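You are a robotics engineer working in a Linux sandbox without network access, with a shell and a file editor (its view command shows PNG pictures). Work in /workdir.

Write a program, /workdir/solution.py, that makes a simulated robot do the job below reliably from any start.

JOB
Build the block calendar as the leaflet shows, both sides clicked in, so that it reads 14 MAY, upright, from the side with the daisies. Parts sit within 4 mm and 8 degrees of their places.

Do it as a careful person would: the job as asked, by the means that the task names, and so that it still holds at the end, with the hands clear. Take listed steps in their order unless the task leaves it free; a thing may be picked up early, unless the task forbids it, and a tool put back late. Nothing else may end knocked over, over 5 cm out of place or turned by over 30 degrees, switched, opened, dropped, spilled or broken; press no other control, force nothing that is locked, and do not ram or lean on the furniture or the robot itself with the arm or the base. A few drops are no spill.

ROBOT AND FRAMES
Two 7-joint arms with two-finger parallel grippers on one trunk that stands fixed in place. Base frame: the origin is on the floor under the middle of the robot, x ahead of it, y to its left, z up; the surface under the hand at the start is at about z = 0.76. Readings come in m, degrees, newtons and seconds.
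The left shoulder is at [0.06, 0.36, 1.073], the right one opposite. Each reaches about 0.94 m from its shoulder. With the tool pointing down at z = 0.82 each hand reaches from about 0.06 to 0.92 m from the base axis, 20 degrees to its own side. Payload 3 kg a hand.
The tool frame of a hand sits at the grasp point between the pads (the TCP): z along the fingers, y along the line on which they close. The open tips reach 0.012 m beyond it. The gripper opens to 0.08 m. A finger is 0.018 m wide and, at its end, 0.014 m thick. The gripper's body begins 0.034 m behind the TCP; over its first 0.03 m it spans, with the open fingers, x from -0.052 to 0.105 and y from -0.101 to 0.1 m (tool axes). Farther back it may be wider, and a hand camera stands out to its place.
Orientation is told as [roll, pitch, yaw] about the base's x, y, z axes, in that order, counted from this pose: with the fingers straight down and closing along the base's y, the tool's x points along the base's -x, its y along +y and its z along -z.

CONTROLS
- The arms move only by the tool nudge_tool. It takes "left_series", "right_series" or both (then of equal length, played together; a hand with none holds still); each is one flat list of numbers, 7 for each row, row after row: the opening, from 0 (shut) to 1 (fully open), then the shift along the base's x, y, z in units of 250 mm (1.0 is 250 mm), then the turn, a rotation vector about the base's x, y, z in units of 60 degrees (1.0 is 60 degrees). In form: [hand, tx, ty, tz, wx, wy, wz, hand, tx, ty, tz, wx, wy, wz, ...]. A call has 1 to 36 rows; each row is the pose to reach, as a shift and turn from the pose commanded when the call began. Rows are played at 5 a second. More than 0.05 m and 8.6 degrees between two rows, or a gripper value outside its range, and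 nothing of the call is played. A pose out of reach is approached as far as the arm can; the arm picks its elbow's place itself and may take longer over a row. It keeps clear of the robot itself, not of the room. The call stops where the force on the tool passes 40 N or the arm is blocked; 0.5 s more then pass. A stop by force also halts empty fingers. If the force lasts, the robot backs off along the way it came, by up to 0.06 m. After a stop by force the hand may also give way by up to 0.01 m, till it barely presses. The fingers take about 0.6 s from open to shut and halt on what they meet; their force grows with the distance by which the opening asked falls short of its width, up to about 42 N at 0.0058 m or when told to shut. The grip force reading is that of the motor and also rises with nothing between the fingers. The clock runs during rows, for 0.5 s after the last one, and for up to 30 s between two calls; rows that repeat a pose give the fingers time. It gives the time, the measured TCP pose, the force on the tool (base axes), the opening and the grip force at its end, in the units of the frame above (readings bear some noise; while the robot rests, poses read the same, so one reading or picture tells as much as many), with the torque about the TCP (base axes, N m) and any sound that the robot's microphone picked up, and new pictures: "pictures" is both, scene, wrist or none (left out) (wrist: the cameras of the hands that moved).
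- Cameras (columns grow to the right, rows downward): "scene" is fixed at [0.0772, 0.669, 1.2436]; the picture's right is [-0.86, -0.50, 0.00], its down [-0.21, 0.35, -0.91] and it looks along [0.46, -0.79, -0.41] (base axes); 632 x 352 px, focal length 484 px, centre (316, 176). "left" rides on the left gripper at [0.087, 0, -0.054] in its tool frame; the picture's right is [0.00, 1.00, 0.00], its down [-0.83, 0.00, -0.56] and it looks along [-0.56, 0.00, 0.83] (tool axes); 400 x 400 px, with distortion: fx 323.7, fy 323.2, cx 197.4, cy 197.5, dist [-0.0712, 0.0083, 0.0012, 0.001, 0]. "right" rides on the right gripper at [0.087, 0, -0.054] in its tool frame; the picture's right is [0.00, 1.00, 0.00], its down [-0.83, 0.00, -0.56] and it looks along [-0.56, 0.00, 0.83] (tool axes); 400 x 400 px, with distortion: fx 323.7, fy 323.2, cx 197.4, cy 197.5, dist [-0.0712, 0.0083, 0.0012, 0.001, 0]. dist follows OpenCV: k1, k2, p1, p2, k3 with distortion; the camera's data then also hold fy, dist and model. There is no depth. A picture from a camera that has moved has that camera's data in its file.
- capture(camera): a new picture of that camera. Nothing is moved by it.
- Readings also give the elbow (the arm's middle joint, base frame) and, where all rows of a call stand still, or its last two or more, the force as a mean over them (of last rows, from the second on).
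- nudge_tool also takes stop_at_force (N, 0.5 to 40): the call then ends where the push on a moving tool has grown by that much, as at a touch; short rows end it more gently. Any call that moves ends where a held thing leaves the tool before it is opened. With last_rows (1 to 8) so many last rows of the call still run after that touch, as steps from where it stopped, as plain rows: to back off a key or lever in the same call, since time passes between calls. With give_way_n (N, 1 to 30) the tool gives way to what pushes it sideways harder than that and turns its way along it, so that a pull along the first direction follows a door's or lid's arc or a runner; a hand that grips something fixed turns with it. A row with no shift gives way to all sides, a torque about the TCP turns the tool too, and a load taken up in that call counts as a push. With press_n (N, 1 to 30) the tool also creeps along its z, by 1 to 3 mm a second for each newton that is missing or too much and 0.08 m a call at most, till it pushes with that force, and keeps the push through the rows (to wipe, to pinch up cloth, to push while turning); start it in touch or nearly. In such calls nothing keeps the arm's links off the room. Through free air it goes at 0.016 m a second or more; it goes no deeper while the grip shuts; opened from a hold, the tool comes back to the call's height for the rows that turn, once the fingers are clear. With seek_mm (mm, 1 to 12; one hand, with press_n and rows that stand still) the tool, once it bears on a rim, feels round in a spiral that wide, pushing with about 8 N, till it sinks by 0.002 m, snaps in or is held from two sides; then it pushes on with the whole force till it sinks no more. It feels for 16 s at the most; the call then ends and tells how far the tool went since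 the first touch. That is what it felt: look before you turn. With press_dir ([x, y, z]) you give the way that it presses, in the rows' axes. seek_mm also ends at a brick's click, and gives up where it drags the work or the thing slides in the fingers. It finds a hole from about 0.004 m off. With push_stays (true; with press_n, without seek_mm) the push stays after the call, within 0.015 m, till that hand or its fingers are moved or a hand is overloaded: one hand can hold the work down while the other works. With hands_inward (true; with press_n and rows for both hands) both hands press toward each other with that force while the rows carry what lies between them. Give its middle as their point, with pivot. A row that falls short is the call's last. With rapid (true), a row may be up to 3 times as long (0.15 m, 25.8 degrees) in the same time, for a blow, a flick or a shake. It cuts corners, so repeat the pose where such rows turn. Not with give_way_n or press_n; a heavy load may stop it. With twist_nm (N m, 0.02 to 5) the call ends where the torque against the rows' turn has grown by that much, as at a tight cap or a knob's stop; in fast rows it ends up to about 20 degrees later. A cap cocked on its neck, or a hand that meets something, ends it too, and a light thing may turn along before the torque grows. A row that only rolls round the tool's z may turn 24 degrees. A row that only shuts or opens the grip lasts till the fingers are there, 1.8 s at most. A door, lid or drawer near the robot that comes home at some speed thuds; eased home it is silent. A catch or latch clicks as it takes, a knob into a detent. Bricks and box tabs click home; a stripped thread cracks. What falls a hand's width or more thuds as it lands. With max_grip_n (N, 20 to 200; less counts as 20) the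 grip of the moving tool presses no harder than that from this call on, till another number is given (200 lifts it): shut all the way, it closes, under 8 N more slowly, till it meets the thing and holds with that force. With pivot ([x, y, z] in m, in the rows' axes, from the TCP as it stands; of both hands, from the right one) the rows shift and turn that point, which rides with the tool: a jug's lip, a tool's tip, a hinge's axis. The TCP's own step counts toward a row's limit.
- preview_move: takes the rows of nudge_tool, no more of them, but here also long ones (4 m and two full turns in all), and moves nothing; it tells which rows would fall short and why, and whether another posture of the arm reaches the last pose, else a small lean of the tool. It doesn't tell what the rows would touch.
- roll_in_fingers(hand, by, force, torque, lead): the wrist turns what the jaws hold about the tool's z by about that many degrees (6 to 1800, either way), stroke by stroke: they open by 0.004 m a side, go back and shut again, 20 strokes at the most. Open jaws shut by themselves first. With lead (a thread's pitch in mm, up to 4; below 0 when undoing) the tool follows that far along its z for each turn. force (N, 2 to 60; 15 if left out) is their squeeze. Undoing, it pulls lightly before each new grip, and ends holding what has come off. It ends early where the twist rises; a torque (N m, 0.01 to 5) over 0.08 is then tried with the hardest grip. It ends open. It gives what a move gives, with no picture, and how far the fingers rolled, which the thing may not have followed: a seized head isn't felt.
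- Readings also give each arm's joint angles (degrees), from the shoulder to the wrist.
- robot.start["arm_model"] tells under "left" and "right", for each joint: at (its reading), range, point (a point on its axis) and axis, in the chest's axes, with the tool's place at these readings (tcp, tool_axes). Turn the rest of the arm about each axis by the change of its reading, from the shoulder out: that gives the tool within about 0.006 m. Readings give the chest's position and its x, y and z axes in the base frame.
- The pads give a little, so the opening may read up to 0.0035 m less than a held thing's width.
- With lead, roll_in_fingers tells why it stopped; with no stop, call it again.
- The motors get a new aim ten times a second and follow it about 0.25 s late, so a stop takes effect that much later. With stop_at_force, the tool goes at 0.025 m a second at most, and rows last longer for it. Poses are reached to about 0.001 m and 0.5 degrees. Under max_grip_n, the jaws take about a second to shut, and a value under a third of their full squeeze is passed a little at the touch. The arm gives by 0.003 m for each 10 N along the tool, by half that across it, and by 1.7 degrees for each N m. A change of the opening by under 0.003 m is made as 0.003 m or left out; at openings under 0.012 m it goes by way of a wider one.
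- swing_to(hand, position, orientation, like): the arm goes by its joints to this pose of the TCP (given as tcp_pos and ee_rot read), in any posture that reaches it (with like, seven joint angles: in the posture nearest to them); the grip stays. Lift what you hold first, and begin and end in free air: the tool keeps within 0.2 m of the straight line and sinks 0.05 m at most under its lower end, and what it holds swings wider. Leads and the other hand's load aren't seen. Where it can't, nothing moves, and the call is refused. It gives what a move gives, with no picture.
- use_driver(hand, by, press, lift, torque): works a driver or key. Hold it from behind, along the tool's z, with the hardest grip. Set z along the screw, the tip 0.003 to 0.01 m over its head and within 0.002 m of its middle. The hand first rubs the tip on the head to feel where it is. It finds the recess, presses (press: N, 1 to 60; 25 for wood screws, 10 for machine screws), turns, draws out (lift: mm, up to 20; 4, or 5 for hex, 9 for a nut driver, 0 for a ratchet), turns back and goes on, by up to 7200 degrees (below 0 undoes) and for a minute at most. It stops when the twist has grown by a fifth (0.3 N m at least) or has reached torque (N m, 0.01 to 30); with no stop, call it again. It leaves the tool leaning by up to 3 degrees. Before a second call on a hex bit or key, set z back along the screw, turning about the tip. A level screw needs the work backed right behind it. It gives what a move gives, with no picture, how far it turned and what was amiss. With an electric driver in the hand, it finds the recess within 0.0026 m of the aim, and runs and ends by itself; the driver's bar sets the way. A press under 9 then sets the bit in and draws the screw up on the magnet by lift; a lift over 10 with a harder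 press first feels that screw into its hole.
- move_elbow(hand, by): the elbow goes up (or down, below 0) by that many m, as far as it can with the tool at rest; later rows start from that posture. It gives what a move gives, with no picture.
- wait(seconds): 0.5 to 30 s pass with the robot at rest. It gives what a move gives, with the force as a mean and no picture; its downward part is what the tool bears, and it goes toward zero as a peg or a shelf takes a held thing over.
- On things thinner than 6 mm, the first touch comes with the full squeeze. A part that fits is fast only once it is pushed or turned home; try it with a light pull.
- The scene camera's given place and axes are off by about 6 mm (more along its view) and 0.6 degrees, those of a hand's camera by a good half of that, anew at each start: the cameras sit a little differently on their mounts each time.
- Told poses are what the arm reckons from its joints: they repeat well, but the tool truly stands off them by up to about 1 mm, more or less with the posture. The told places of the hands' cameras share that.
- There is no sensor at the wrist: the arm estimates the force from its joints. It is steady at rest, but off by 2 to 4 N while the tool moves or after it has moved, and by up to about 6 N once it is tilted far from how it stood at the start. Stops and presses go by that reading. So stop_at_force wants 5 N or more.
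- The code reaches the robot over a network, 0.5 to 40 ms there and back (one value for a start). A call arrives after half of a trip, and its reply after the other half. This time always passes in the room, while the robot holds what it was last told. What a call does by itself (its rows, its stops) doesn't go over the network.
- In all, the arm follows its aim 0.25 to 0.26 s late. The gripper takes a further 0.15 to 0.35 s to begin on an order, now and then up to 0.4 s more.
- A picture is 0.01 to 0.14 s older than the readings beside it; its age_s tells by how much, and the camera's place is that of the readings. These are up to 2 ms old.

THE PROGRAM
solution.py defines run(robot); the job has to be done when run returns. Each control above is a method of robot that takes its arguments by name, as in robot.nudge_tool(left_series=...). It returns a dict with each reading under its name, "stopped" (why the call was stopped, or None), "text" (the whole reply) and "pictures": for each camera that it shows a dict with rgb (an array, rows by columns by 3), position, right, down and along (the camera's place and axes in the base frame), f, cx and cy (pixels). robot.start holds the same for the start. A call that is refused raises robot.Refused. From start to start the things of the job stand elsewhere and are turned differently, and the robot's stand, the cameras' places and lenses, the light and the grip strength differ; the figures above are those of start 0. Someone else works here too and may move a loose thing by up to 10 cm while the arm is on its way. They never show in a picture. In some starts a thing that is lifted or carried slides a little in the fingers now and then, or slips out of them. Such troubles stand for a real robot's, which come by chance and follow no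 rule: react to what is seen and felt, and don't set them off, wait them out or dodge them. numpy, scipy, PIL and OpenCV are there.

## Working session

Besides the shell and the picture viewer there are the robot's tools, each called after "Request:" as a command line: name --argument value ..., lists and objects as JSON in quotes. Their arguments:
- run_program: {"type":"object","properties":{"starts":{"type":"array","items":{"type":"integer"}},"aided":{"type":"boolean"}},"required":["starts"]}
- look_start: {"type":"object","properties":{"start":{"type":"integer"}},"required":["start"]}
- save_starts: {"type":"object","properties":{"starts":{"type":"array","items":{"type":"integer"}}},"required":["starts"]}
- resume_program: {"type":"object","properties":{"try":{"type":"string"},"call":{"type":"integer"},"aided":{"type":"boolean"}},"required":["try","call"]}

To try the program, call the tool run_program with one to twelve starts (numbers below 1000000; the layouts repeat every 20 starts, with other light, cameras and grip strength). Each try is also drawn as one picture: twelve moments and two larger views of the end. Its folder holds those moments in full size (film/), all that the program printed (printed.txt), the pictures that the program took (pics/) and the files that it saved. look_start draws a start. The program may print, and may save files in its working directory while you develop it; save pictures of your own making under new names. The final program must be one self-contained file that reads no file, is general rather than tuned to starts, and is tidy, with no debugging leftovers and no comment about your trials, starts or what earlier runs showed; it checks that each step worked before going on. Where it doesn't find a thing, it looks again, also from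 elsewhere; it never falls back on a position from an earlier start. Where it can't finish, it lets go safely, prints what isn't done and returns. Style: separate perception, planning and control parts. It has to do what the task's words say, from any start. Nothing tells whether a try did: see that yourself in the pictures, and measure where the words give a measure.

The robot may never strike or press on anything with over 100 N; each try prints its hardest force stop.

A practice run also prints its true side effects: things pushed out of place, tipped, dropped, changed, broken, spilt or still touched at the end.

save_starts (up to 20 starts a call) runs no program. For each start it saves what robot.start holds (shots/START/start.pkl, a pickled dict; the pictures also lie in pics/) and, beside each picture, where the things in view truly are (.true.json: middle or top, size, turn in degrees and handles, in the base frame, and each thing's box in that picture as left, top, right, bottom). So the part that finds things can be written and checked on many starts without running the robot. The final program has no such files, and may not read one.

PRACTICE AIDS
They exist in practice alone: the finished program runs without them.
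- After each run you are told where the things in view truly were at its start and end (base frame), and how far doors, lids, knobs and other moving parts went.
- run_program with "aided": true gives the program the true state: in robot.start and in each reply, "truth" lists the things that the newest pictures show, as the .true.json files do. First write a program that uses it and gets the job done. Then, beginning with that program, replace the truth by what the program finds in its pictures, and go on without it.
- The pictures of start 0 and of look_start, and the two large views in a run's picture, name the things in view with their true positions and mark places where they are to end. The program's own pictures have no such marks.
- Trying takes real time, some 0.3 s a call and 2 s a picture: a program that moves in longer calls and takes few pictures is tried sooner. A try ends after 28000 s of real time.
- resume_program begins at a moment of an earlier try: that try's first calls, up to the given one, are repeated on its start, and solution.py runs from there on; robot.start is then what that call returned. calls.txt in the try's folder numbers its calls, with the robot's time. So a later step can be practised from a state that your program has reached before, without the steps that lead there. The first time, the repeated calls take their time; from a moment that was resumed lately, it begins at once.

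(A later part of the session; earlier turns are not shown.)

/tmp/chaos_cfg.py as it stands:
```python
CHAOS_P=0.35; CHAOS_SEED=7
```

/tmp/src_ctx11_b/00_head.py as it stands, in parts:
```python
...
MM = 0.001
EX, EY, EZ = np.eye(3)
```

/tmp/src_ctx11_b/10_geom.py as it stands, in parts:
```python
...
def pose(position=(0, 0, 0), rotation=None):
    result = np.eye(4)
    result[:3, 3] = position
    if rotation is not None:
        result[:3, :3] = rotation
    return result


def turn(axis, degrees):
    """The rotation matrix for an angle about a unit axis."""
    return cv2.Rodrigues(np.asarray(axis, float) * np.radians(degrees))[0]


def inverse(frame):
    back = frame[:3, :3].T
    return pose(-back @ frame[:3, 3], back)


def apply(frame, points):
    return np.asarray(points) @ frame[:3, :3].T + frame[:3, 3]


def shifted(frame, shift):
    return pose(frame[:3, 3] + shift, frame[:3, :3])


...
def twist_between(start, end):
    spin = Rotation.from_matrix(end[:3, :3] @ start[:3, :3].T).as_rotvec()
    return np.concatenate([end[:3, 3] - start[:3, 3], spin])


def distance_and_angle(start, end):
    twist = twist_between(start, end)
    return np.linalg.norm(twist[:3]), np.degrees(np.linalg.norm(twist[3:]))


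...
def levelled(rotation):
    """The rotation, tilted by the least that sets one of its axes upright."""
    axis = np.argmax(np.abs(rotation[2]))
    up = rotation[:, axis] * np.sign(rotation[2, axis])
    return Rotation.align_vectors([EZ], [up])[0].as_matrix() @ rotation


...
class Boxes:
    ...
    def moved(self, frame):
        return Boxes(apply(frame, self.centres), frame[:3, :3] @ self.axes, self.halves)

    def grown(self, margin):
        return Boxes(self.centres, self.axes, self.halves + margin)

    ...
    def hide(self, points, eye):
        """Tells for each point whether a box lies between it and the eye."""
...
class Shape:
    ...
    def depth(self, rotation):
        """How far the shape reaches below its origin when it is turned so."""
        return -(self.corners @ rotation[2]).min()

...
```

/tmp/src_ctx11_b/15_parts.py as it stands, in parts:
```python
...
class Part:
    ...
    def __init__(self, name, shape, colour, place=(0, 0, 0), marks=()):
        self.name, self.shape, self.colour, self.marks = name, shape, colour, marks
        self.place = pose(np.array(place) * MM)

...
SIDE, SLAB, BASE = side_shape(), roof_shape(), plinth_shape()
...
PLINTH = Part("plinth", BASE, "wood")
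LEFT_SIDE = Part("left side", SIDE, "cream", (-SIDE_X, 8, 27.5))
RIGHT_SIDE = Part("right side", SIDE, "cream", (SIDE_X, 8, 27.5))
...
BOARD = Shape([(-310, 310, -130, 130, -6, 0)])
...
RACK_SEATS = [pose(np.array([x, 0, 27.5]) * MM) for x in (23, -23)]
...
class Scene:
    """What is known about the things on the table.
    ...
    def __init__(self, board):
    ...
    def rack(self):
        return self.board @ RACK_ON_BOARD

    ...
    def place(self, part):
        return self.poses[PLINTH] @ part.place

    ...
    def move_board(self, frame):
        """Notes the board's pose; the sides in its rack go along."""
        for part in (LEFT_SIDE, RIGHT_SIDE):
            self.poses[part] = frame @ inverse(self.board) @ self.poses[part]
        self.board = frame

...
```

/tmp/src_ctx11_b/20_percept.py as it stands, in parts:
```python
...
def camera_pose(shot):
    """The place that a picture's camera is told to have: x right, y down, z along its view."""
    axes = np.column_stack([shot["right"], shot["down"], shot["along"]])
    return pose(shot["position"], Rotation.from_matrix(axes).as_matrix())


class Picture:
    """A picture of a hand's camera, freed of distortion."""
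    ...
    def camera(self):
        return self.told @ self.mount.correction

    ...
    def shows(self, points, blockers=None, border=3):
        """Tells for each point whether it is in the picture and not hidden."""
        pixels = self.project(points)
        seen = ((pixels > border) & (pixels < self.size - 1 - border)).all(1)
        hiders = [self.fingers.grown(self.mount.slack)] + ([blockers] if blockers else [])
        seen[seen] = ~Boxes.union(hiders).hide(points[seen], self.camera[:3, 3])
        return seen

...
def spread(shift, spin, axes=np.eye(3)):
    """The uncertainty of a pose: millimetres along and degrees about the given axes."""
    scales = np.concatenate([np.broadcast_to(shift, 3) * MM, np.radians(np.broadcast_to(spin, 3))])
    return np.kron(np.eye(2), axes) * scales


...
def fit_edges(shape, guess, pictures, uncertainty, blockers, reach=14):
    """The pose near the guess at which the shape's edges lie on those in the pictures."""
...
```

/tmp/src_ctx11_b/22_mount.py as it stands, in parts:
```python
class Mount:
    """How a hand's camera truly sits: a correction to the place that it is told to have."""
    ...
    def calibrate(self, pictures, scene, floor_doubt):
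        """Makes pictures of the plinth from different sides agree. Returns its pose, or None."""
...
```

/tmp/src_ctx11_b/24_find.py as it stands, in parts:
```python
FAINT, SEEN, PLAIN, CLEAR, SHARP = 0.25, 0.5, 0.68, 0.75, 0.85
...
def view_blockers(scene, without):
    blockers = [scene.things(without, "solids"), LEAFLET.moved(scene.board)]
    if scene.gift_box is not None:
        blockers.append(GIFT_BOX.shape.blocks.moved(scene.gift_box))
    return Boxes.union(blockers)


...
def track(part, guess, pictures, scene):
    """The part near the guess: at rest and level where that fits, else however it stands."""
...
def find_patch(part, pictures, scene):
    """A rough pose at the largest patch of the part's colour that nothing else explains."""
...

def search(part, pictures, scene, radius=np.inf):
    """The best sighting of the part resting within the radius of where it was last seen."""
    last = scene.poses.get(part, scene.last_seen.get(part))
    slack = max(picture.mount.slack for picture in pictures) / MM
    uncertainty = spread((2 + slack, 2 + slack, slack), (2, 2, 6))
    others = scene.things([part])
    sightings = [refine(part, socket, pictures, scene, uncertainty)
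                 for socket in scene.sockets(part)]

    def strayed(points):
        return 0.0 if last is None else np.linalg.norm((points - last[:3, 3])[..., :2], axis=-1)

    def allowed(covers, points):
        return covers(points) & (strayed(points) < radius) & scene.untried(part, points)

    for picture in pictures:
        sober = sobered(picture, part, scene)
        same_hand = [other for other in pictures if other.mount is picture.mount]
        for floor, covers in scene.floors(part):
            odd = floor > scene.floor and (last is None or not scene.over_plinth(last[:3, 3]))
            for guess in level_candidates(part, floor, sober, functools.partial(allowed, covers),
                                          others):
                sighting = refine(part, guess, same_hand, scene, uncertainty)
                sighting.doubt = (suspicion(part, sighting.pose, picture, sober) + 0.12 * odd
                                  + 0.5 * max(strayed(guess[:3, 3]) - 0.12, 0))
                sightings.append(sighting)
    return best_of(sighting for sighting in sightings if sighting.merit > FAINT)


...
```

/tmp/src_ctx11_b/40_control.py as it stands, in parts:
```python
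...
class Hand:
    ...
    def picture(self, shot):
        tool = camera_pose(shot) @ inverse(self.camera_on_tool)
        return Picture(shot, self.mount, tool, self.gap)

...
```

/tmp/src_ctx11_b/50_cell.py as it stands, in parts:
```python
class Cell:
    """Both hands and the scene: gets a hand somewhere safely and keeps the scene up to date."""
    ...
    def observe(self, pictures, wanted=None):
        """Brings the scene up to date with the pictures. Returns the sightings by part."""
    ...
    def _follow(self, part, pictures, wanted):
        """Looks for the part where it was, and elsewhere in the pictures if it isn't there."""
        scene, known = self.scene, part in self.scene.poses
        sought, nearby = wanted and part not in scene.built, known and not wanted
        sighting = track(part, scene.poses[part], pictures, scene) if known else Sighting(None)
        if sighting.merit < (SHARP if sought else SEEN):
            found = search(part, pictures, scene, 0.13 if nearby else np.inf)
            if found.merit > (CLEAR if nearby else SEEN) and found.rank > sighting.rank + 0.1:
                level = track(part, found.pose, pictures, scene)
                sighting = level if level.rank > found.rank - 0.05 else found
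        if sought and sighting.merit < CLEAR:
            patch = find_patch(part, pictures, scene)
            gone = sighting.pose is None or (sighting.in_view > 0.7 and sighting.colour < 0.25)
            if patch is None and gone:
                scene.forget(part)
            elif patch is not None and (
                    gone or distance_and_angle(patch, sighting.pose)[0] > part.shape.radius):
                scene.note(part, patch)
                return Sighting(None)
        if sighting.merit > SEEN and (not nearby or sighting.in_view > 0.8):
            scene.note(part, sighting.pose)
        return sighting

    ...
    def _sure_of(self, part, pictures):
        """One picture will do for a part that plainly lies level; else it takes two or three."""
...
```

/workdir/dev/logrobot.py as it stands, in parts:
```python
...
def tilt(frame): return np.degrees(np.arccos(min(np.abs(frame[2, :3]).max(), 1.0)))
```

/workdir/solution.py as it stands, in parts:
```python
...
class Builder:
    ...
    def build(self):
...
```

View /workdir/dev/m.png

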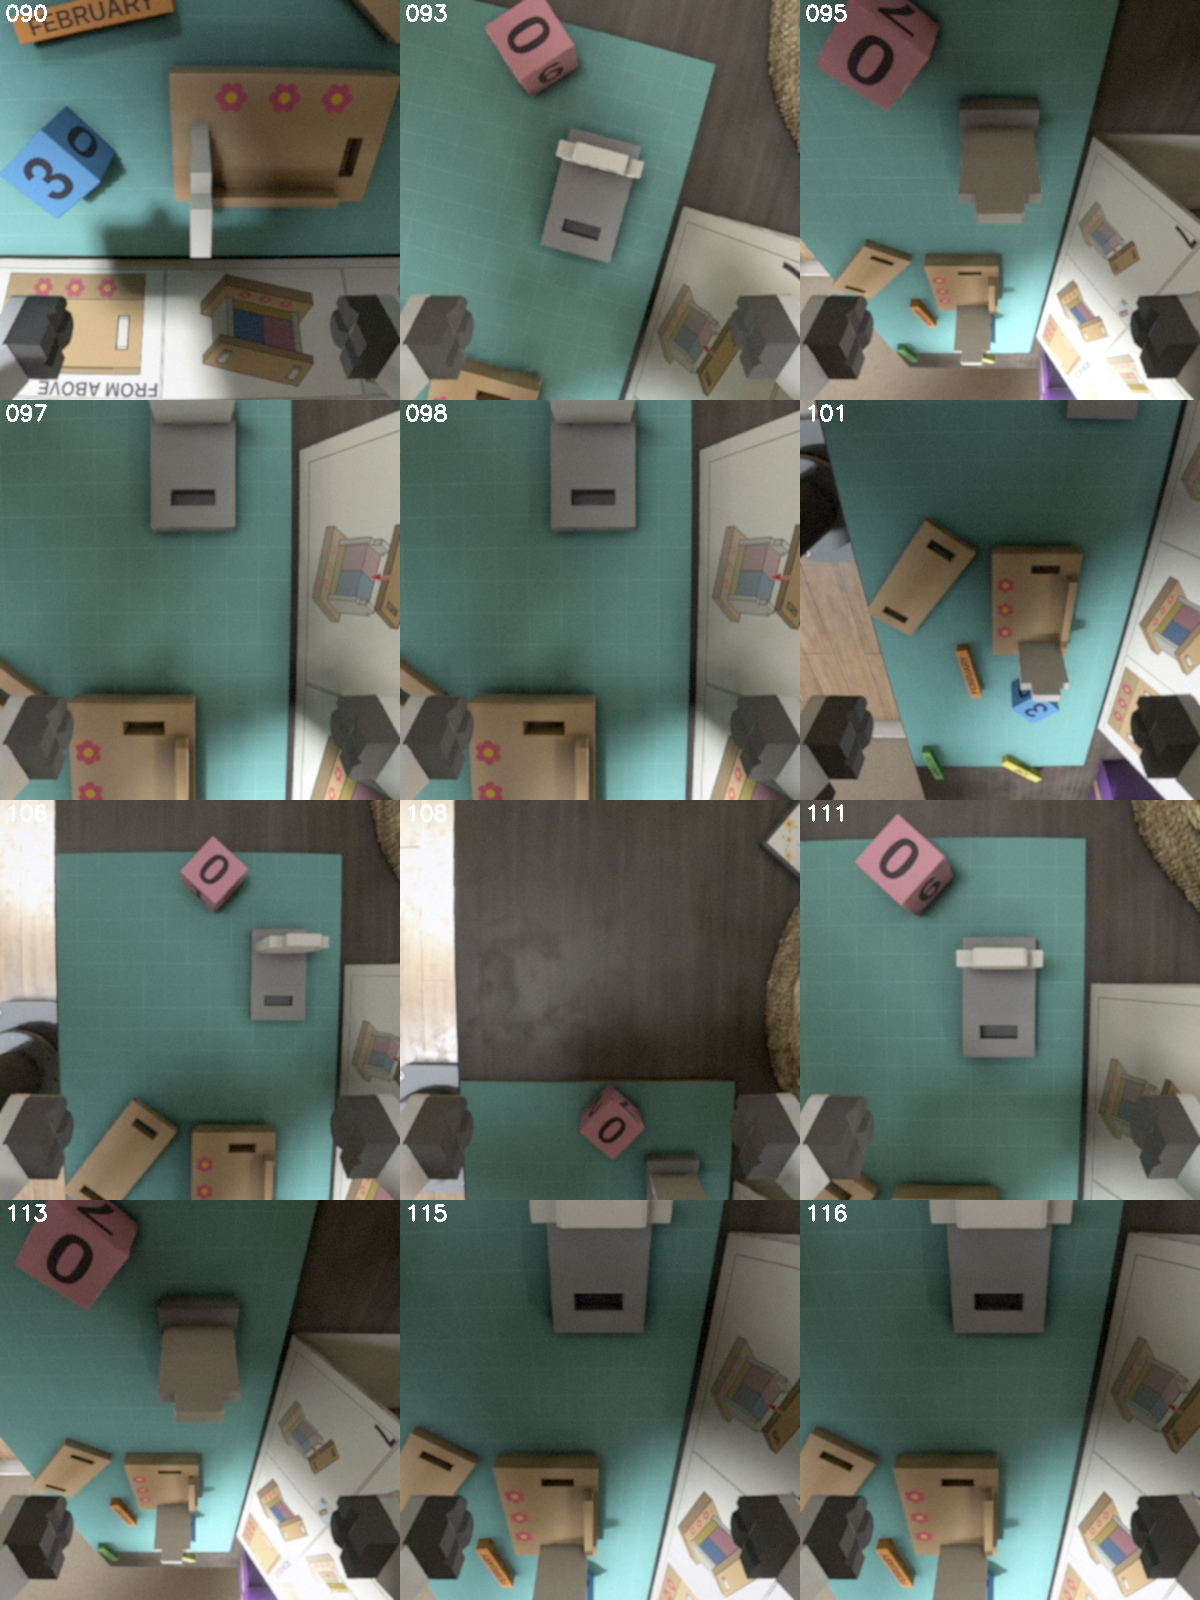

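```bash
cd /workdir && sed -n 150,198p src/15_parts.py; sed -n 249,275p src/15_parts.py; ls runs/054_start196/pics | grep png | sort -n | head -26 | tr '\n' ' '
cat > dev/off.py <<'E'
exec(open('/workdir/dev/lib.py').read())
COT=pose((.087,0,-.054),Rotation.from_matrix(np.column_stack([[0,1,0],[-.83,0,-.56],[-.56,0,.83]])).as_matrix())
MOUNTS={'left':Mount(),'right':Mount()}
def pic(n):
    f=glob.glob('%s/pics/%03d_*.png'%(RUN,n))[0]; s=json.load(open(f[:-3]+'json')); s['rgb']=cv2.imread(f)[:,:,::-1].copy()
    return Picture(s,MOUNTS[f.split('_')[-1][:-4]],camera_pose(s)@inverse(COT),.08)
def numbers(hand): return sorted(int(os.path.basename(f).split('_')[0]) for f in glob.glob(RUN+'/pics/*_%s.png'%hand))
def setup(run,bx,by):
    global RUN; RUN=glob.glob('/workdir/runs/'+run)[0]
    for m in MOUNTS.values(): m.__init__()
    sc=Scene(pose((bx,by,.766),turn(EZ,-90))); sc.poses[PLINTH]=pose((bx+.032,by,.782),turn(EZ,-90))
    for side,seat in zip((RIGHT_SIDE,LEFT_SIDE),RACK_SEATS): sc.poses[side]=sc.rack@seat; sc.read.add(side)
    for h,d in(('left',1),('right',.2)):
        p=MOUNTS[h].calibrate([pic(n) for n in numbers(h)[4:11]],sc,d*MM); sc.poses[PLINTH]=p
        sc.move_board(shifted(sc.board,(p[2,3]-BASE.depth(np.eye(3))-sc.floor)*EZ))
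    ps=[pic(n) for h in MOUNTS for n in numbers(h)[2:4]]
    b=fit_edges(BOARD,sc.board,ps,spread((4,4,.1),(.01,.01,.5)),view_blockers(sc,[]))
    sc.move_board(pose((*b.pose[:2,3],sc.floor),levelled(b.pose[:3,:3])))
    cell=Cell.__new__(Cell); cell.scene=sc; cell.hands=[]; cell.calendar_strayed=False; cell.observe(ps)
    return sc,cell
def show(s): return 'none' if s.pose is None else 'sup %.2f col %.2f view %.2f doubt %.2f merit %.2f len %.0f'%(s.support,s.colour,s.in_view,s.doubt,s.merit,s.length)+' at '+str(s.pose[:3,3])+' tilt %.0f'%tilt(s.pose)
E
cat > /tmp/t1.py <<'E'
exec(open('/workdir/dev/off.py').read())
sc,cell=setup('054_start196',.545,.11)
sc.poses[RIGHT_SIDE]=sc.place(RIGHT_SIDE); sc.built=[RIGHT_SIDE]
seat=sc.poses[LEFT_SIDE]; print(seat[:3,3],{p.name:f[:3,3] for p,f in sc.poses.items()})
for n in (67,93,95,106,111,113):
    P=pic(n); sc.poses[LEFT_SIDE]=seat
    print(n,'track ',show(track(LEFT_SIDE,seat,[P],sc)))
    print('   search',show(search(LEFT_SIDE,[P],sc)))
    p=find_patch(LEFT_SIDE,[P],sc); print('   patch',None if p is None else p[:3,3])
E
python3 /tmp/t1.py
```

```text
    def floor(self):
        return self.board[2, 3]

    @property
    def rack(self):
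        return self.board @ RACK_ON_BOARD

    def on_board(self, points):
        return over(BOARD, self.board, points)

    def over_plinth(self, points):
        return over(BASE, self.poses[PLINTH], points)

    def floors(self, part):
        """The levels on which the part can lie: each one's height and a test for points over it."""
        def beside_board(points):
            x, y = apply(inverse(self.board), points)[..., :2].T
            return (x > -0.6) & (x < 0.47) & (y > -0.13) & (y < 0.17) & ~self.on_board(points)

        def over_rack(points):
            return over(RACK, self.rack, points)

        def over_bare_board(points):
            return self.on_board(points) & ~over_rack(points) & ~self.over_plinth(points)

        if part is PLINTH:
            return [(self.floor, self.on_board)]
        levels = self.poses[PLINTH][2, 3] + LEVELS[:2 + bool(self.built)]
        return ([(self.floor - BOARD_SIZE[2], beside_board), (self.floor, over_bare_board),
                 (self.rack[2, 3], over_rack)] + [(level, self.over_plinth) for level in levels]
                + [self.top_of(other) for other in STEPS
                   if other is not part and other in self.poses and other not in self.built])

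    def top_of(self, part):
        """The height of the part's top and a test for points over it."""
        frame = self.poses[part]
        height = apply(frame, part.shape.corners)[:, 2].max()
        blocks = part.shape.blocks.moved(frame)
        return height, lambda points: blocks.distances(
            np.atleast_2d(points) * (1, 1, 0) + height * EZ).min(1) < 3 * MM

    def sockets(self, part):
        """The poses in which a side sits in a free slot, or the roof on the sides' tabs."""
        if part.shape is not SIDE:
            return [self.place(ROOF)] if part is ROOF and LEFT_SIDE in self.built else []
        slots = [*self.rack @ np.array(RACK_SEATS), self.place(LEFT_SIDE), self.place(RIGHT_SIDE)]
        twin = self.poses.get(LEFT_SIDE if part is RIGHT_SIDE else RIGHT_SIDE)
        return [slot for slot in slots if twin is None or distance_and_angle(slot, twin)[0] > 0.02]


    def forget(self, part):
        """Notes that the part isn't where it was thought to be."""
        if part in self.leads:
            self.false_leads[part].append(self.leads.pop(part))
        elif part in self.poses:
            self.last_seen[part] = self.poses[part]
        self.poses.pop(part, None)
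        self.read.discard(part)

    def untried(self, part, points):
        """Tells for each point whether it is away from the leads that came to nothing."""
        tried = np.reshape(self.false_leads[part], (-1, 1, 3))
        return (np.linalg.norm((points - tried)[..., :2], axis=2) > 0.025).all(0)

    def move_board(self, frame):
        """Notes the board's pose; the sides in its rack go along."""
        for part in (LEFT_SIDE, RIGHT_SIDE):
            self.poses[part] = frame @ inverse(self.board) @ self.poses[part]
        self.board = frame

    def move_plinth(self, frame):
        """Notes the plinth's pose; what is built on it goes along."""
        for part in self.built:
            self.poses[part] = frame @ inverse(self.poses[PLINTH]) @ self.poses[part]
        self.poses[PLINTH] = frame

000_left.png 000_right.png 000_scene.png 002_left.png 004_right.png 008_left.png 010_left.png 013_left.png 015_left.png 018_left.png 020_left.png 023_left.png 025_left.png 028_left.png 034_right.png 036_right.png 039_right.png 041_right.png 044_right.png 046_right.png 049_right.png 051_right.png 054_right.png 061_right.png 067_left.png 077_left.png [0.614 0.332 0.807] {'plinth': array([0.575, 0.11 , 0.781]), 'right side': array([0.583, 0.067, 0.809]), 'left side': array([0.614, 0.332, 0.807]), 'roof': array([0.469, 0.134, 0.77 ]), 'blue cube': array([ 0.584, -0.011,  0.784]), 'pink cube': array([0.556, 0.392, 0.785]), 'yellow bar': array([ 0.578, -0.196,  0.772]), 'orange bar': array([0.511, 0.017, 0.772]), 'green bar': array([ 0.445, -0.18 ,  0.772])}
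67 track  sup 0.89 col 0.93 view 1.00 doubt 0.00 merit 0.89 len 28 at [0.614 0.333 0.807] tilt 0
   search sup 0.91 col 0.93 view 1.00 doubt 0.00 merit 0.91 len 28 at [0.615 0.333 0.807] tilt 0
   patch [0.644 0.355 0.78 ]
93 track  sup 0.62 col 0.94 view 1.00 doubt 0.00 merit 0.62 len 17 at [0.614 0.333 0.807] tilt 0
   search sup 0.61 col 0.94 view 1.00 doubt 0.00 merit 0.61 len 17 at [0.614 0.332 0.807] tilt 1
   patch None
95 track  sup 0.90 col 0.52 view 0.92 doubt 0.00 merit 0.67 len 20 at [0.614 0.333 0.807] tilt 0
   search sup 0.91 col 0.52 view 0.92 doubt 0.00 merit 0.68 len 20 at [0.614 0.332 0.806] tilt 0
   patch [0.617 0.25  0.78 ]
106 track  sup 0.92 col 0.94 view 1.00 doubt 0.00 merit 0.92 len 13 at [0.614 0.332 0.807] tilt 0
   search sup 0.95 col 0.94 view 1.00 doubt 0.00 merit 0.95 len 12 at [0.614 0.332 0.807] tilt 0
   patch [0.65  0.338 0.78 ]
111 track  sup 0.85 col 0.94 view 1.00 doubt 0.00 merit 0.85 len 17 at [0.614 0.333 0.807] tilt 0
   search sup 0.85 col 0.94 view 1.00 doubt 0.00 merit 0.85 len 17 at [0.614 0.333 0.807] tilt 0
   patch None
113 track  sup 0.90 col 0.49 view 0.92 doubt 0.00 merit 0.64 len 20 at [0.614 0.333 0.807] tilt 0
   search sup 0.90 col 0.49 view 0.92 doubt 0.00 merit 0.64 len 20 at [0.614 0.333 0.807] tilt 0
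   patch [0.614 0.252 0.78 ]
```

```bash
cd /workdir && grep -n "def hide" -A16 src/10_geom.py; python3 - <<'E'
def sub(f,old,new):
    s=open(f).read(); assert s.count(old)==1,(f,old,s.count(old)); open(f,'w').write(s.replace(old,new))
sub('src/50_cell.py','''            elif patch is not None and (
                    gone or distance_and_angle(patch, sighting.pose)[0] > part.shape.radius):
''','''            elif patch is not None and (gone or not explains(sighting, part, patch, pictures)):
''')
sub('src/24_find.py','''def search(part, pictures, scene, radius=np.inf):
''','''def explains(sighting, part, patch, pictures):
    """Tells whether the sighted part is at the patch, or above it in the line of sight."""
    body = part.shape.blocks.moved(sighting.pose).grown(3 * MM)
    in_line = any(body.hide(patch[None, :3, 3], picture.camera[:3, 3])[0] for picture in pictures)
    return (distance_and_angle(patch, sighting.pose)[0] < part.shape.radius
            or (in_line and sighting.merit > FAINT))


def search(part, pictures, scene, radius=np.inf):
''')
E
cat > /tmp/t1.py <<'E'
exec(open('/workdir/dev/off.py').read())
sc,cell=setup('054_start196',.545,.11)
sc.poses[RIGHT_SIDE]=sc.place(RIGHT_SIDE); sc.built=[RIGHT_SIDE]
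seat=sc.poses[LEFT_SIDE]
for seq in ((93,95),(111,113),(95,93),(113,111)):
    sc.poses[LEFT_SIDE]=seat; sc.read.add(LEFT_SIDE); ps=[]
    for n in seq:
        ps.append(pic(n)); r=cell._sure_of(LEFT_SIDE,ps); print(n,r,fmt(twist_between(seat,sc.poses[LEFT_SIDE])),LEFT_SIDE in sc.read)
ns=[n for n in numbers('left') if 113<n<520]
for n in ns:
    P=pic(n)
    if P.shows(apply(seat,SIDE.corners)).mean()>.8 and P.range<.27:
        sc.poses[LEFT_SIDE]=seat; s=track(LEFT_SIDE,seat,[P],sc); cell.observe([P],LEFT_SIDE)
        print(n,show(s),'->',fmt(twist_between(seat,sc.poses[LEFT_SIDE])) if LEFT_SIDE in sc.poses else 'forgot')
E
python3 /tmp/t1.py | cut -c1-170 | head -60
```

```text
127:    def hide(self, points, eye):
128-        """Tells for each point whether a box lies between it and the eye."""
129-        if not len(points) or not len(self.centres):
130-            return np.zeros(len(points), bool)
131-        start = self._local(points)
132-        way = self._local(eye[None]) - start
133-        way[np.abs(way) < 1e-9] = 1e-9
134-        halves = self.halves - 0.05 * MM
135-        first, second = (-halves - start) / way, (halves - start) / way
136-        enter, leave = np.minimum(first, second).max(2), np.maximum(first, second).min(2)
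137-        return ((enter < leave) & (leave > 0) & (enter < 1)).any(1)
138-
139-    def clearance(self, frames, others):
140-        """The gap to the other boxes (FAR at most, below 0 in overlap) at each of the frames."""
141-        frames = np.asarray(frames).reshape(-1, 4, 4)
142-        if len(frames) > self.BATCH:
143-            return np.concatenate([self.clearance(frames[at:at + self.BATCH], others)
93 False  -0.1   0.4   0.1  -0.1   0.0  -0.2 True
95 True  -0.2   0.5  -0.3  -0.1   0.0  -0.3 True
111 True   0.1   0.4   0.1  -0.0  -0.0  -0.1 True
113 True  -0.2   0.5  -0.4  -0.1  -0.1  -0.2 True
95 False  -0.2   0.8  -0.2  -0.0   0.0  -0.5 True
93 True  -0.2   0.5  -0.3  -0.1   0.0  -0.2 True
113 False  -0.2   1.0  -0.1  -0.0  -0.0  -0.7 True
111 True   0.1   0.4   0.1  -0.0  -0.0  -0.1 True
119 sup 0.72 col 0.94 view 1.00 doubt 0.00 merit 0.72 len 17 at [0.614 0.333 0.807] tilt 0 ->   0.1   0.6   0.8   0.4  -0.1   0.0
127 sup 0.67 col 0.94 view 1.00 doubt 0.00 merit 0.67 len 17 at [0.614 0.333 0.807] tilt 0 ->  -0.2   0.5   0.0  -0.1   0.0  -0.2
141 sup 0.72 col 0.94 view 1.00 doubt 0.00 merit 0.72 len 17 at [0.614 0.333 0.807] tilt 0 ->   0.0   0.4   0.0   0.1  -0.0  -0.0
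149 sup 0.64 col 0.94 view 1.00 doubt 0.00 merit 0.64 len 16 at [0.615 0.332 0.807] tilt 0 ->   0.3  -0.5   0.0   0.2   0.0  -0.3
157 sup 0.78 col 0.94 view 1.00 doubt 0.00 merit 0.78 len 17 at [0.614 0.333 0.807] tilt 0 ->   0.1   0.4   0.1   0.1  -0.0  -0.0
164 sup 0.67 col 0.94 view 1.00 doubt 0.00 merit 0.67 len 17 at [0.615 0.333 0.807] tilt 0 ->   0.3   0.4   0.0  -0.0   0.0   0.0
178 sup 0.62 col 0.94 view 1.00 doubt 0.00 merit 0.62 len 17 at [0.614 0.333 0.807] tilt 0 ->  -0.0   0.2   0.0  -0.2  -0.0  -0.2
186 sup 0.71 col 0.94 view 1.00 doubt 0.00 merit 0.71 len 17 at [0.614 0.333 0.807] tilt 0 ->  -0.2   0.3   0.0   0.0  -0.0  -0.2
200 sup 0.70 col 0.94 view 1.00 doubt 0.00 merit 0.70 len 17 at [0.614 0.333 0.807] tilt 0 ->   0.2   1.1   0.8   1.0  -0.1  -0.3
217 sup 0.72 col 0.94 view 1.00 doubt 0.00 merit 0.72 len 17 at [0.614 0.333 0.807] tilt 0 ->  -0.0   0.4   0.0   0.1  -0.0  -0.2
231 sup 0.78 col 0.94 view 1.00 doubt 0.00 merit 0.78 len 17 at [0.614 0.333 0.807] tilt 0 ->  -0.2   0.9   0.7   1.1   0.5  -0.1
239 sup 0.78 col 0.94 view 1.00 doubt 0.00 merit 0.78 len 17 at [0.614 0.333 0.807] tilt 0 ->   0.1   0.7   0.8   0.9  -0.0   0.0
253 sup 0.68 col 0.94 view 1.00 doubt 0.00 merit 0.68 len 17 at [0.614 0.333 0.807] tilt 0 ->  -0.0   0.8   0.8   0.8  -0.1  -0.4
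261 sup 0.89 col 0.90 view 0.97 doubt 0.00 merit 0.89 len 31 at [0.615 0.333 0.807] tilt 0 ->   0.4   0.2  -0.0   0.1  -0.0  -0.0
263 sup 0.62 col 0.94 view 1.00 doubt 0.00 merit 0.62 len 17 at [0.614 0.333 0.807] tilt 0 ->   0.2   0.2   0.8   0.2  -0.0   0.1
280 sup 0.73 col 0.94 view 1.00 doubt 0.00 merit 0.73 len 17 at [0.614 0.333 0.807] tilt 0 ->   0.1   0.6   0.1   0.1  -0.0  -0.0
294 sup 0.72 col 0.94 view 1.00 doubt 0.00 merit 0.72 len 17 at [0.614 0.333 0.807] tilt 0 ->   0.0   0.5   0.8   0.6  -0.1  -0.2
295 sup 0.72 col 0.94 view 1.00 doubt 0.00 merit 0.72 len 17 at [0.614 0.333 0.807] tilt 0 ->   0.0   0.6   0.8   0.7  -0.1  -0.3
302 sup 0.74 col 0.94 view 1.00 doubt 0.00 merit 0.74 len 17 at [0.614 0.333 0.807] tilt 0 ->   0.2   0.6   0.9   0.8  -0.2  -0.2
309 sup 0.68 col 0.94 view 1.00 doubt 0.00 merit 0.68 len 17 at [0.614 0.333 0.807] tilt 0 ->  -0.0   0.5   0.8   0.8   0.1  -0.2
317 sup 0.62 col 0.94 view 1.00 doubt 0.00 merit 0.62 len 17 at [0.614 0.333 0.807] tilt 0 ->   0.1   0.0   0.4   0.7   0.1  -0.6
324 sup 0.62 col 0.94 view 1.00 doubt 0.00 merit 0.62 len 17 at [0.614 0.333 0.807] tilt 0 ->  -0.0   0.5   0.1  -0.0  -0.0  -0.1
338 sup 0.67 col 0.94 view 1.00 doubt 0.00 merit 0.67 len 17 at [0.614 0.333 0.807] tilt 0 ->   0.2   0.5   0.6   0.1  -0.0  -0.1
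352 sup 0.70 col 0.94 view 1.00 doubt 0.00 merit 0.70 len 17 at [0.614 0.333 0.807] tilt 0 ->   0.1   0.3   0.0   0.1  -0.0  -0.1
368 sup 0.85 col 0.94 view 1.00 doubt 0.00 merit 0.85 len 17 at [0.615 0.333 0.807] tilt 0 ->   0.4   0.6   0.0   0.2   0.0  -0.3
381 sup 0.80 col 0.94 view 1.00 doubt 0.00 merit 0.80 len 17 at [0.614 0.333 0.807] tilt 0 ->  -0.0   0.6   0.1   0.1  -0.0  -0.2
```

```bash
cd /workdir && cat > dev/blur.py <<'E'
import glob,cv2,numpy as np,os
def soft(im):
    g=np.float32(im.mean(2))
    def grad(s): 
        b=cv2.GaussianBlur(g,(0,0),s); return np.hypot(*np.gradient(b))
    a,b=grad(1.0),grad(2.0); m=(a>np.percentile(a,98.5))&(a>=cv2.dilate(a,np.ones((3,3)))*.95)
    r=np.median(a[m]/b[m]); return np.sqrt(max((4-r*r)/(r*r-1),0))
if __name__=='__main__':
    out=[]
    for run in glob.glob('/workdir/runs/04[47-9]*')+glob.glob('/workdir/runs/05[014]*'):
        for h in('left','right'):
            fs=sorted(glob.glob(run+'/pics/*_%s.png'%h),key=lambda f:int(os.path.basename(f).split('_')[0]))[4:10]
            if len(fs)<6: continue
            ims=[cv2.imread(f) for f in fs]
            noise=np.median([np.median(np.abs(cv2.Laplacian(np.float32(i[...,1]),-1)))/.6745/np.sqrt(20) for i in ims])
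            out.append((np.median([soft(i) for i in ims]),noise,np.mean(ims),run[-12:],h))
    out.sort(); a=np.array([o[:3] for o in out]); print(len(out),np.percentile(a,[0,10,50,90,100],axis=0).round(2))
    for o in out[-8:]: print(np.round(o[:3],2),o[3:])
E
python3 dev/blur.py; cat dev/chaos.py; cat dev/build.py
```

```text
160 [[  0.41   0.66  58.92]
 [  0.55   0.66  72.72]
 [  0.76   0.99  90.84]
 [  0.99   1.66 106.59]
 [  1.14   1.99 125.59]]
[ 1.04  0.99 92.08] ('/044_start85', 'left')
[ 1.05  0.66 66.08] ('047_start121', 'right')
[ 1.05  0.99 99.34] ('048_start126', 'left')
[  1.09   0.99 102.74] ('050_start140', 'left')
[  1.1    1.33 109.31] ('050_start143', 'left')
[ 1.11  0.66 97.62] ('047_start123', 'left')
[ 1.13  0.99 81.02] ('051_start178', 'right')
[ 1.14  0.99 86.74] ('047_start113', 'right')
_run2=run
def run(robot):
    """dev only: lets go of carried parts at random moments, to exercise the recovery"""
    rng=np.random.default_rng(int(robot.start['pictures']['scene']['rgb'].sum())%100003+CHAOS_SEED)
    plan={p:('rise' if rng.random()<.35 else 'travel') for p in STEPS if rng.random()<CHAOS_P}
    oldplay=Hand._play; state={}
    def play(h,frames,**k):
        frames=list(frames)
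        if h.load and not k and not h.lost_load and plan.get(h.load.part)==state.get('phase') and h.load.part in plan:
            i=int(rng.integers(len(frames)//2 if state['phase']=='rise' else 2,max(len(frames)-1,3)))
            del plan[h.load.part]
            if not oldplay(h,frames[:i]): return False
            h.opening=min(h.load.width+.012,.08); h._call((frames[i:]+frames[-1:]*4)[:4]); h.set_gap(0)
            TRACE('CHAOS dropped',h.load.part.name,state['phase'],h.tool[:3,3].round(3))
            if not h.lost_load: return oldplay(h,frames[-1:]) if distance_and_angle(h.aim,frames[-1])[0]<.04 else False
            return False
        return oldplay(h,frames,**k)
    Hand._play=play
    for name in('rise','travel'):
        def mk(name,old):
            def new(h,*a):
                state['phase']=name
                try: return old(h,*a)
                finally: state['phase']=None
            return new
        setattr(Hand,name,mk(name,getattr(Hand,name)))
    _run2(robot)
#!/usr/bin/env python3
"""build.py [extra dev files...] : concatenates src/*.py (+ extras) into solution.py"""
import sys,glob
def source(extras=()):
    return ''.join(open(f).read() for f in sorted(glob.glob('/workdir/src/*.py')))+''.join('\n\n'+open(f).read() for f in extras)
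if __name__=='__main__':
    open('/workdir/solution.py','w').write(source(sys.argv[1:]))
```

```bash
cd /workdir && python3 - <<'E'
import glob,cv2,os,numpy as np
exec(open('/workdir/dev/blur.py').read().split("if __name__")[0])
for run in ('054_start196','051_start176','051_start181'):
  for h in ('left','right'):
    fs=sorted(glob.glob('runs/%s/pics/*_%s.png'%(run,h)),key=lambda f:int(os.path.basename(f).split('_')[0]))[4:10]
    ims=[cv2.imread(f) for f in fs]; print(run,h,np.median([soft(i) for i in ims]).round(2),np.mean(ims).round(),[np.median([soft(cv2.GaussianBlur(i,(0,0),s)) for i in ims]).round(2) for s in(.6,.9)])
E
```

```text
054_start196 left 1.01 75.0 [np.float32(1.17), np.float32(1.36)]
054_start196 right 0.84 73.0 [np.float32(1.02), np.float32(1.21)]
051_start176 left 0.75 80.0 [np.float32(0.93), np.float32(1.12)]
051_start176 right 0.74 76.0 [np.float32(0.94), np.float32(1.15)]
051_start181 left 0.79 96.0 [np.float32(0.99), np.float32(1.19)]
051_start181 right 0.88 93.0 [np.float32(1.06), np.float32(1.25)]
```

```bash
cd /workdir && cat > dev/soften.py <<'E'
def softness(im):
    g=np.float32(im.mean(2))
    a,b=(np.hypot(*np.gradient(cv2.GaussianBlur(g,(0,0),s))) for s in (1.,2.))
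    m=(a>np.percentile(a,98.5))&(a>=cv2.dilate(a,np.ones((3,3)))*.95)
    r=np.median(a[m]/b[m]); return np.sqrt(max((4-r*r)/(r*r-1),0))
def degrade(rgb):
    """dev only: every picture as soft, dim and grainy as the worst cameras"""
    s=np.sqrt(max(1.15**2-softness(rgb)**2,.01)); rng=np.random.default_rng(int(rgb.sum())%1000003)
    im=cv2.GaussianBlur(np.float32(rgb),(0,0),s); im*=np.clip(66/im.mean(),.8,1)**(rgb.max(2,keepdims=True)<250)
    return np.uint8((im+rng.normal(0,1.5,im.shape)).clip(0,255))
_pinit=Picture.__init__
def _soft_init(s,shot,*a): _pinit(s,dict(shot,rgb=degrade(shot['rgb'])),*a)
Picture.__init__=_soft_init
E
sed -i 's/; im\*=np.clip(66\/im.mean(),.8,1)\*\*(rgb.max(2,keepdims=True)<250)//' dev/soften.py
cat > dev/mks.sh <<'E'
cd /workdir; echo "CHAOS_P=${1:-0.0}; CHAOS_SEED=${2:-0}" > /tmp/chaos_cfg.py; python3 dev/build.py dev/logrobot.py dev/soften.py dev/trace.py /tmp/chaos_cfg.py dev/chaos.py; python3 -c "import ast;ast.parse(open('/workdir/solution.py').read())"
E
cat dev/soften.py; cat dev/trace.py | head -60; sh dev/mks.sh 0.12 3
```

```text
def softness(im):
    g=np.float32(im.mean(2))
    a,b=(np.hypot(*np.gradient(cv2.GaussianBlur(g,(0,0),s))) for s in (1.,2.))
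    m=(a>np.percentile(a,98.5))&(a>=cv2.dilate(a,np.ones((3,3)))*.95)
    r=np.median(a[m]/b[m]); return np.sqrt(max((4-r*r)/(r*r-1),0))
def degrade(rgb):
    """dev only: every picture as soft, dim and grainy as the worst cameras"""
    s=np.sqrt(max(1.15**2-softness(rgb)**2,.01)); rng=np.random.default_rng(int(rgb.sum())%1000003)
    im=cv2.GaussianBlur(np.float32(rgb),(0,0),s)
    return np.uint8((im+rng.normal(0,1.5,im.shape)).clip(0,255))
_pinit=Picture.__init__
def _soft_init(s,shot,*a): _pinit(s,dict(shot,rgb=degrade(shot['rgb'])),*a)
Picture.__init__=_soft_init
_run=run
def _f(tw): return ' '.join('%.1f'%v for v in np.r_[tw[:3]*1000,np.degrees(tw[3:])])
def run(robot):
    replay=type(robot).__name__=='Replay'
    if not replay: robot=LogRobot(robot)
    out=open('trace.txt' if not replay else '/tmp/trace.txt','w')
    import builtins
    def P(*a): builtins.print('[%d %.0fs]'%(robot.n,robot.t),*a,file=out,flush=True)
    globals()['TRACE']=P
    import builtins
    def pr(*a):
        P('>>',*a)
        if 'is in its place' not in a[0] and 'Trying' not in a[0]: builtins.print('[%d]'%robot.n,*a)
    globals()['print']=pr
    def wrap(owner,name,show):
        old=getattr(owner,name) if not isinstance(owner,dict) else owner[name]
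        def new(*a,**k):
            r=old(*a,**k); s=show(r,*a,**k)
            if s: P(name,s)
            return r
        if isinstance(owner,dict): owner[name]=new
        else: setattr(owner,name,new)
    g=globals(); S=lambda s:'s%.2f c%.2f v%.2f n%.0f'%(s.support,s.colour,s.in_view,s.length)
    wrap(g,'track',lambda r,p,guess,*a: r.in_view>.3 and (p is g.get('WANTED') or r.in_view>.8 and r.merit<.6) and '%s %s d %s'%(p.name,S(r),_f(twist_between(guess,r.pose))))
    wrap(g,'search_calendar',lambda r,pic,sc:'%s d %s'%(S(r),_f(twist_between(sc.poses[PLINTH],r.pose))))
    wrap(g,'search_gift_box',lambda r,pics,sc:'%s at %s'%(S(r),r.pose is not None and (r.pose[:3,3].round(4),heading(r.pose[:,0]))))
    wrap(g,'track_calendar',lambda r,guess,pics,sc,*a: r.in_view>.3 and not a and '%s d %s'%(S(r),_f(twist_between(sc.poses[PLINTH],r.pose))))
    wrap(g,'track_load',lambda r,p,guess,pic,sc:'%s %s d(tool) %s'%(p.name,S(r),_f(twist_between(inverse(pic.tool)@guess,inverse(pic.tool)@r.pose))))
    wrap(g,'search',lambda r,p,*a: r.merit>.25 and '%s %s dbt%.2f at %s'%(p.name,S(r),r.doubt,r.pose[:3,3].round(3)))
    wrap(g,'search_tumbled',lambda r,p,guess,pics,sc:'%s %s dbt%.2f n=%d at %s tilt %.0f d %s'%(p.name,S(r),r.doubt,len(pics),r.pose[:3,3].round(3),tilt(r.pose),_f(twist_between(guess,least_turned(r.pose@p.shape.symmetries,guess)))))
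    wrap(Hand,'unwind',lambda r,h:'%s q %s'%(h.name,h.reply[h.name+'_joint angles']))
    wrap(Cell,'hunt',lambda r,c,p:'%s lead %s'%(p.name,c.scene.poses[p][:3,3].round(3)))
    wrap(g,'read_marks',lambda r,p,f,*a:'%s lead %.2f turned %.0f'%(p.name,r[1],distance_and_angle(f,r[0])[1]))
    wrap(g,'read_ends',lambda r,p,f,*a:'%s lead %.2f turned %.0f'%(p.name,r[1],distance_and_angle(f,r[0])[1]))
    wrap(Mount,'calibrate',lambda r,m,*a:'%s %s'%(r is not None,_f(twist_between(np.eye(4),m.correction))))
    wrap(Builder,'sits',lambda r,b,p,*a:'%s %s off %s'%(p.name,r,_f(b.scene.misplacement(p))))
    wrap(Hand,'feel',lambda r,h,*a,**k:'%s %s z %.4f err %s F %s %s'%(h.name,r,h.tool[2,3],_f(twist_between(a[-1],h.tool)),h.reply[h.name+'_force'],h.reply.get('heard','')))
    wrap(Hand,'seek',lambda r,h,*a,**k:'%s %s z %.4f F %s %s %s'%(a,k,h.tool[2,3],h.reply[h.name+'_force'],h.reply.get('heard',''),(h.reply['stopped'] or '')[:90]))
    wrap(Hand,'_call',lambda r,h,fr,**k:(not r) and 'press_n' not in k and 'was asked' not in str(h.reply['stopped']) and '%s %s | %s q %s'%(h.name,(h.reply['stopped'] or 'short')[:110],_f(twist_between(fr[-1],h.tool)),h.reply[h.name+'_joint angles']))
    wrap(Hand,'set_gap',lambda r,h,gap: (gap==0 or h.reply[h.name+'_grasp_force']>15) and '%s %.1f %.0fN q %s'%(h.name,h.gap*1000,h.reply[h.name+'_grasp_force'],np.round(h.reply[h.name+'_joint angles'])))
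    oldo=Cell.observe
    snaps=open('scenes.pkl' if not replay else '/tmp/scenes.pkl','wb')
    def observe(c,pics,wanted=None):
        sc=c.scene; _pickle.dump((robot.n,sc.board,{p.name:f for p,f in sc.poses.items()},[p.name for p in sc.built],[p.name for p in sc.read],[h.mount.correction for h in c.hands],sc.gift_box,[h.load and (h.load.part.name,h.load.pose,h.load.width) for h in c.hands]),snaps); snaps.flush()
        g['WANTED']=wanted; return oldo(c,pics,wanted)
    Cell.observe=observe
    wrap(Builder,'looks_wrong',lambda r,b,p,pics: '%s %s %s'%(p.name,r,[round(mark_evidence(p.shape,b.scene.poses[p],m,q,view_blockers(b.scene,[p])),2) for m in p.marks[:1] for q in pics]))
    oldp=Builder.push
    def push(b,part,plan):
        P('PUSH',part.name,plan.hand.name,'gap %.0f'%(plan.gap*1000),plan.start[:3,3].round(3),'tilt %.0f'%np.degrees(np.arccos(-plan.start[2,2])),((plan.end-plan.start)[:3,3]*1000).round(0)); return oldp(b,part,plan)
    Builder.push=push
    old=Builder.transfer
    def transfer(b,part,options):
        if options:
            t=options[0]; d=lambda T:'%s yaw %.0f tilt %.0f'%(T[:3,3].round(3),np.degrees(tool_yaw(T)),np.degrees(np.arccos(-T[2,2])))
            P('TRANSFER',part.name,t.hand.name,'w%.0f'%(t.width*1000),(t.grasp[:3,3]*1000).round(0),d(b.scene.poses[part]@t.grasp),'->',d(t.target@t.grasp),t.final)
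        return old(b,part,options)
    Builder.transfer=transfer
    oldi=Builder.__init__
    def init(b,r): oldi(b,r); g['BUILDER']=b
```

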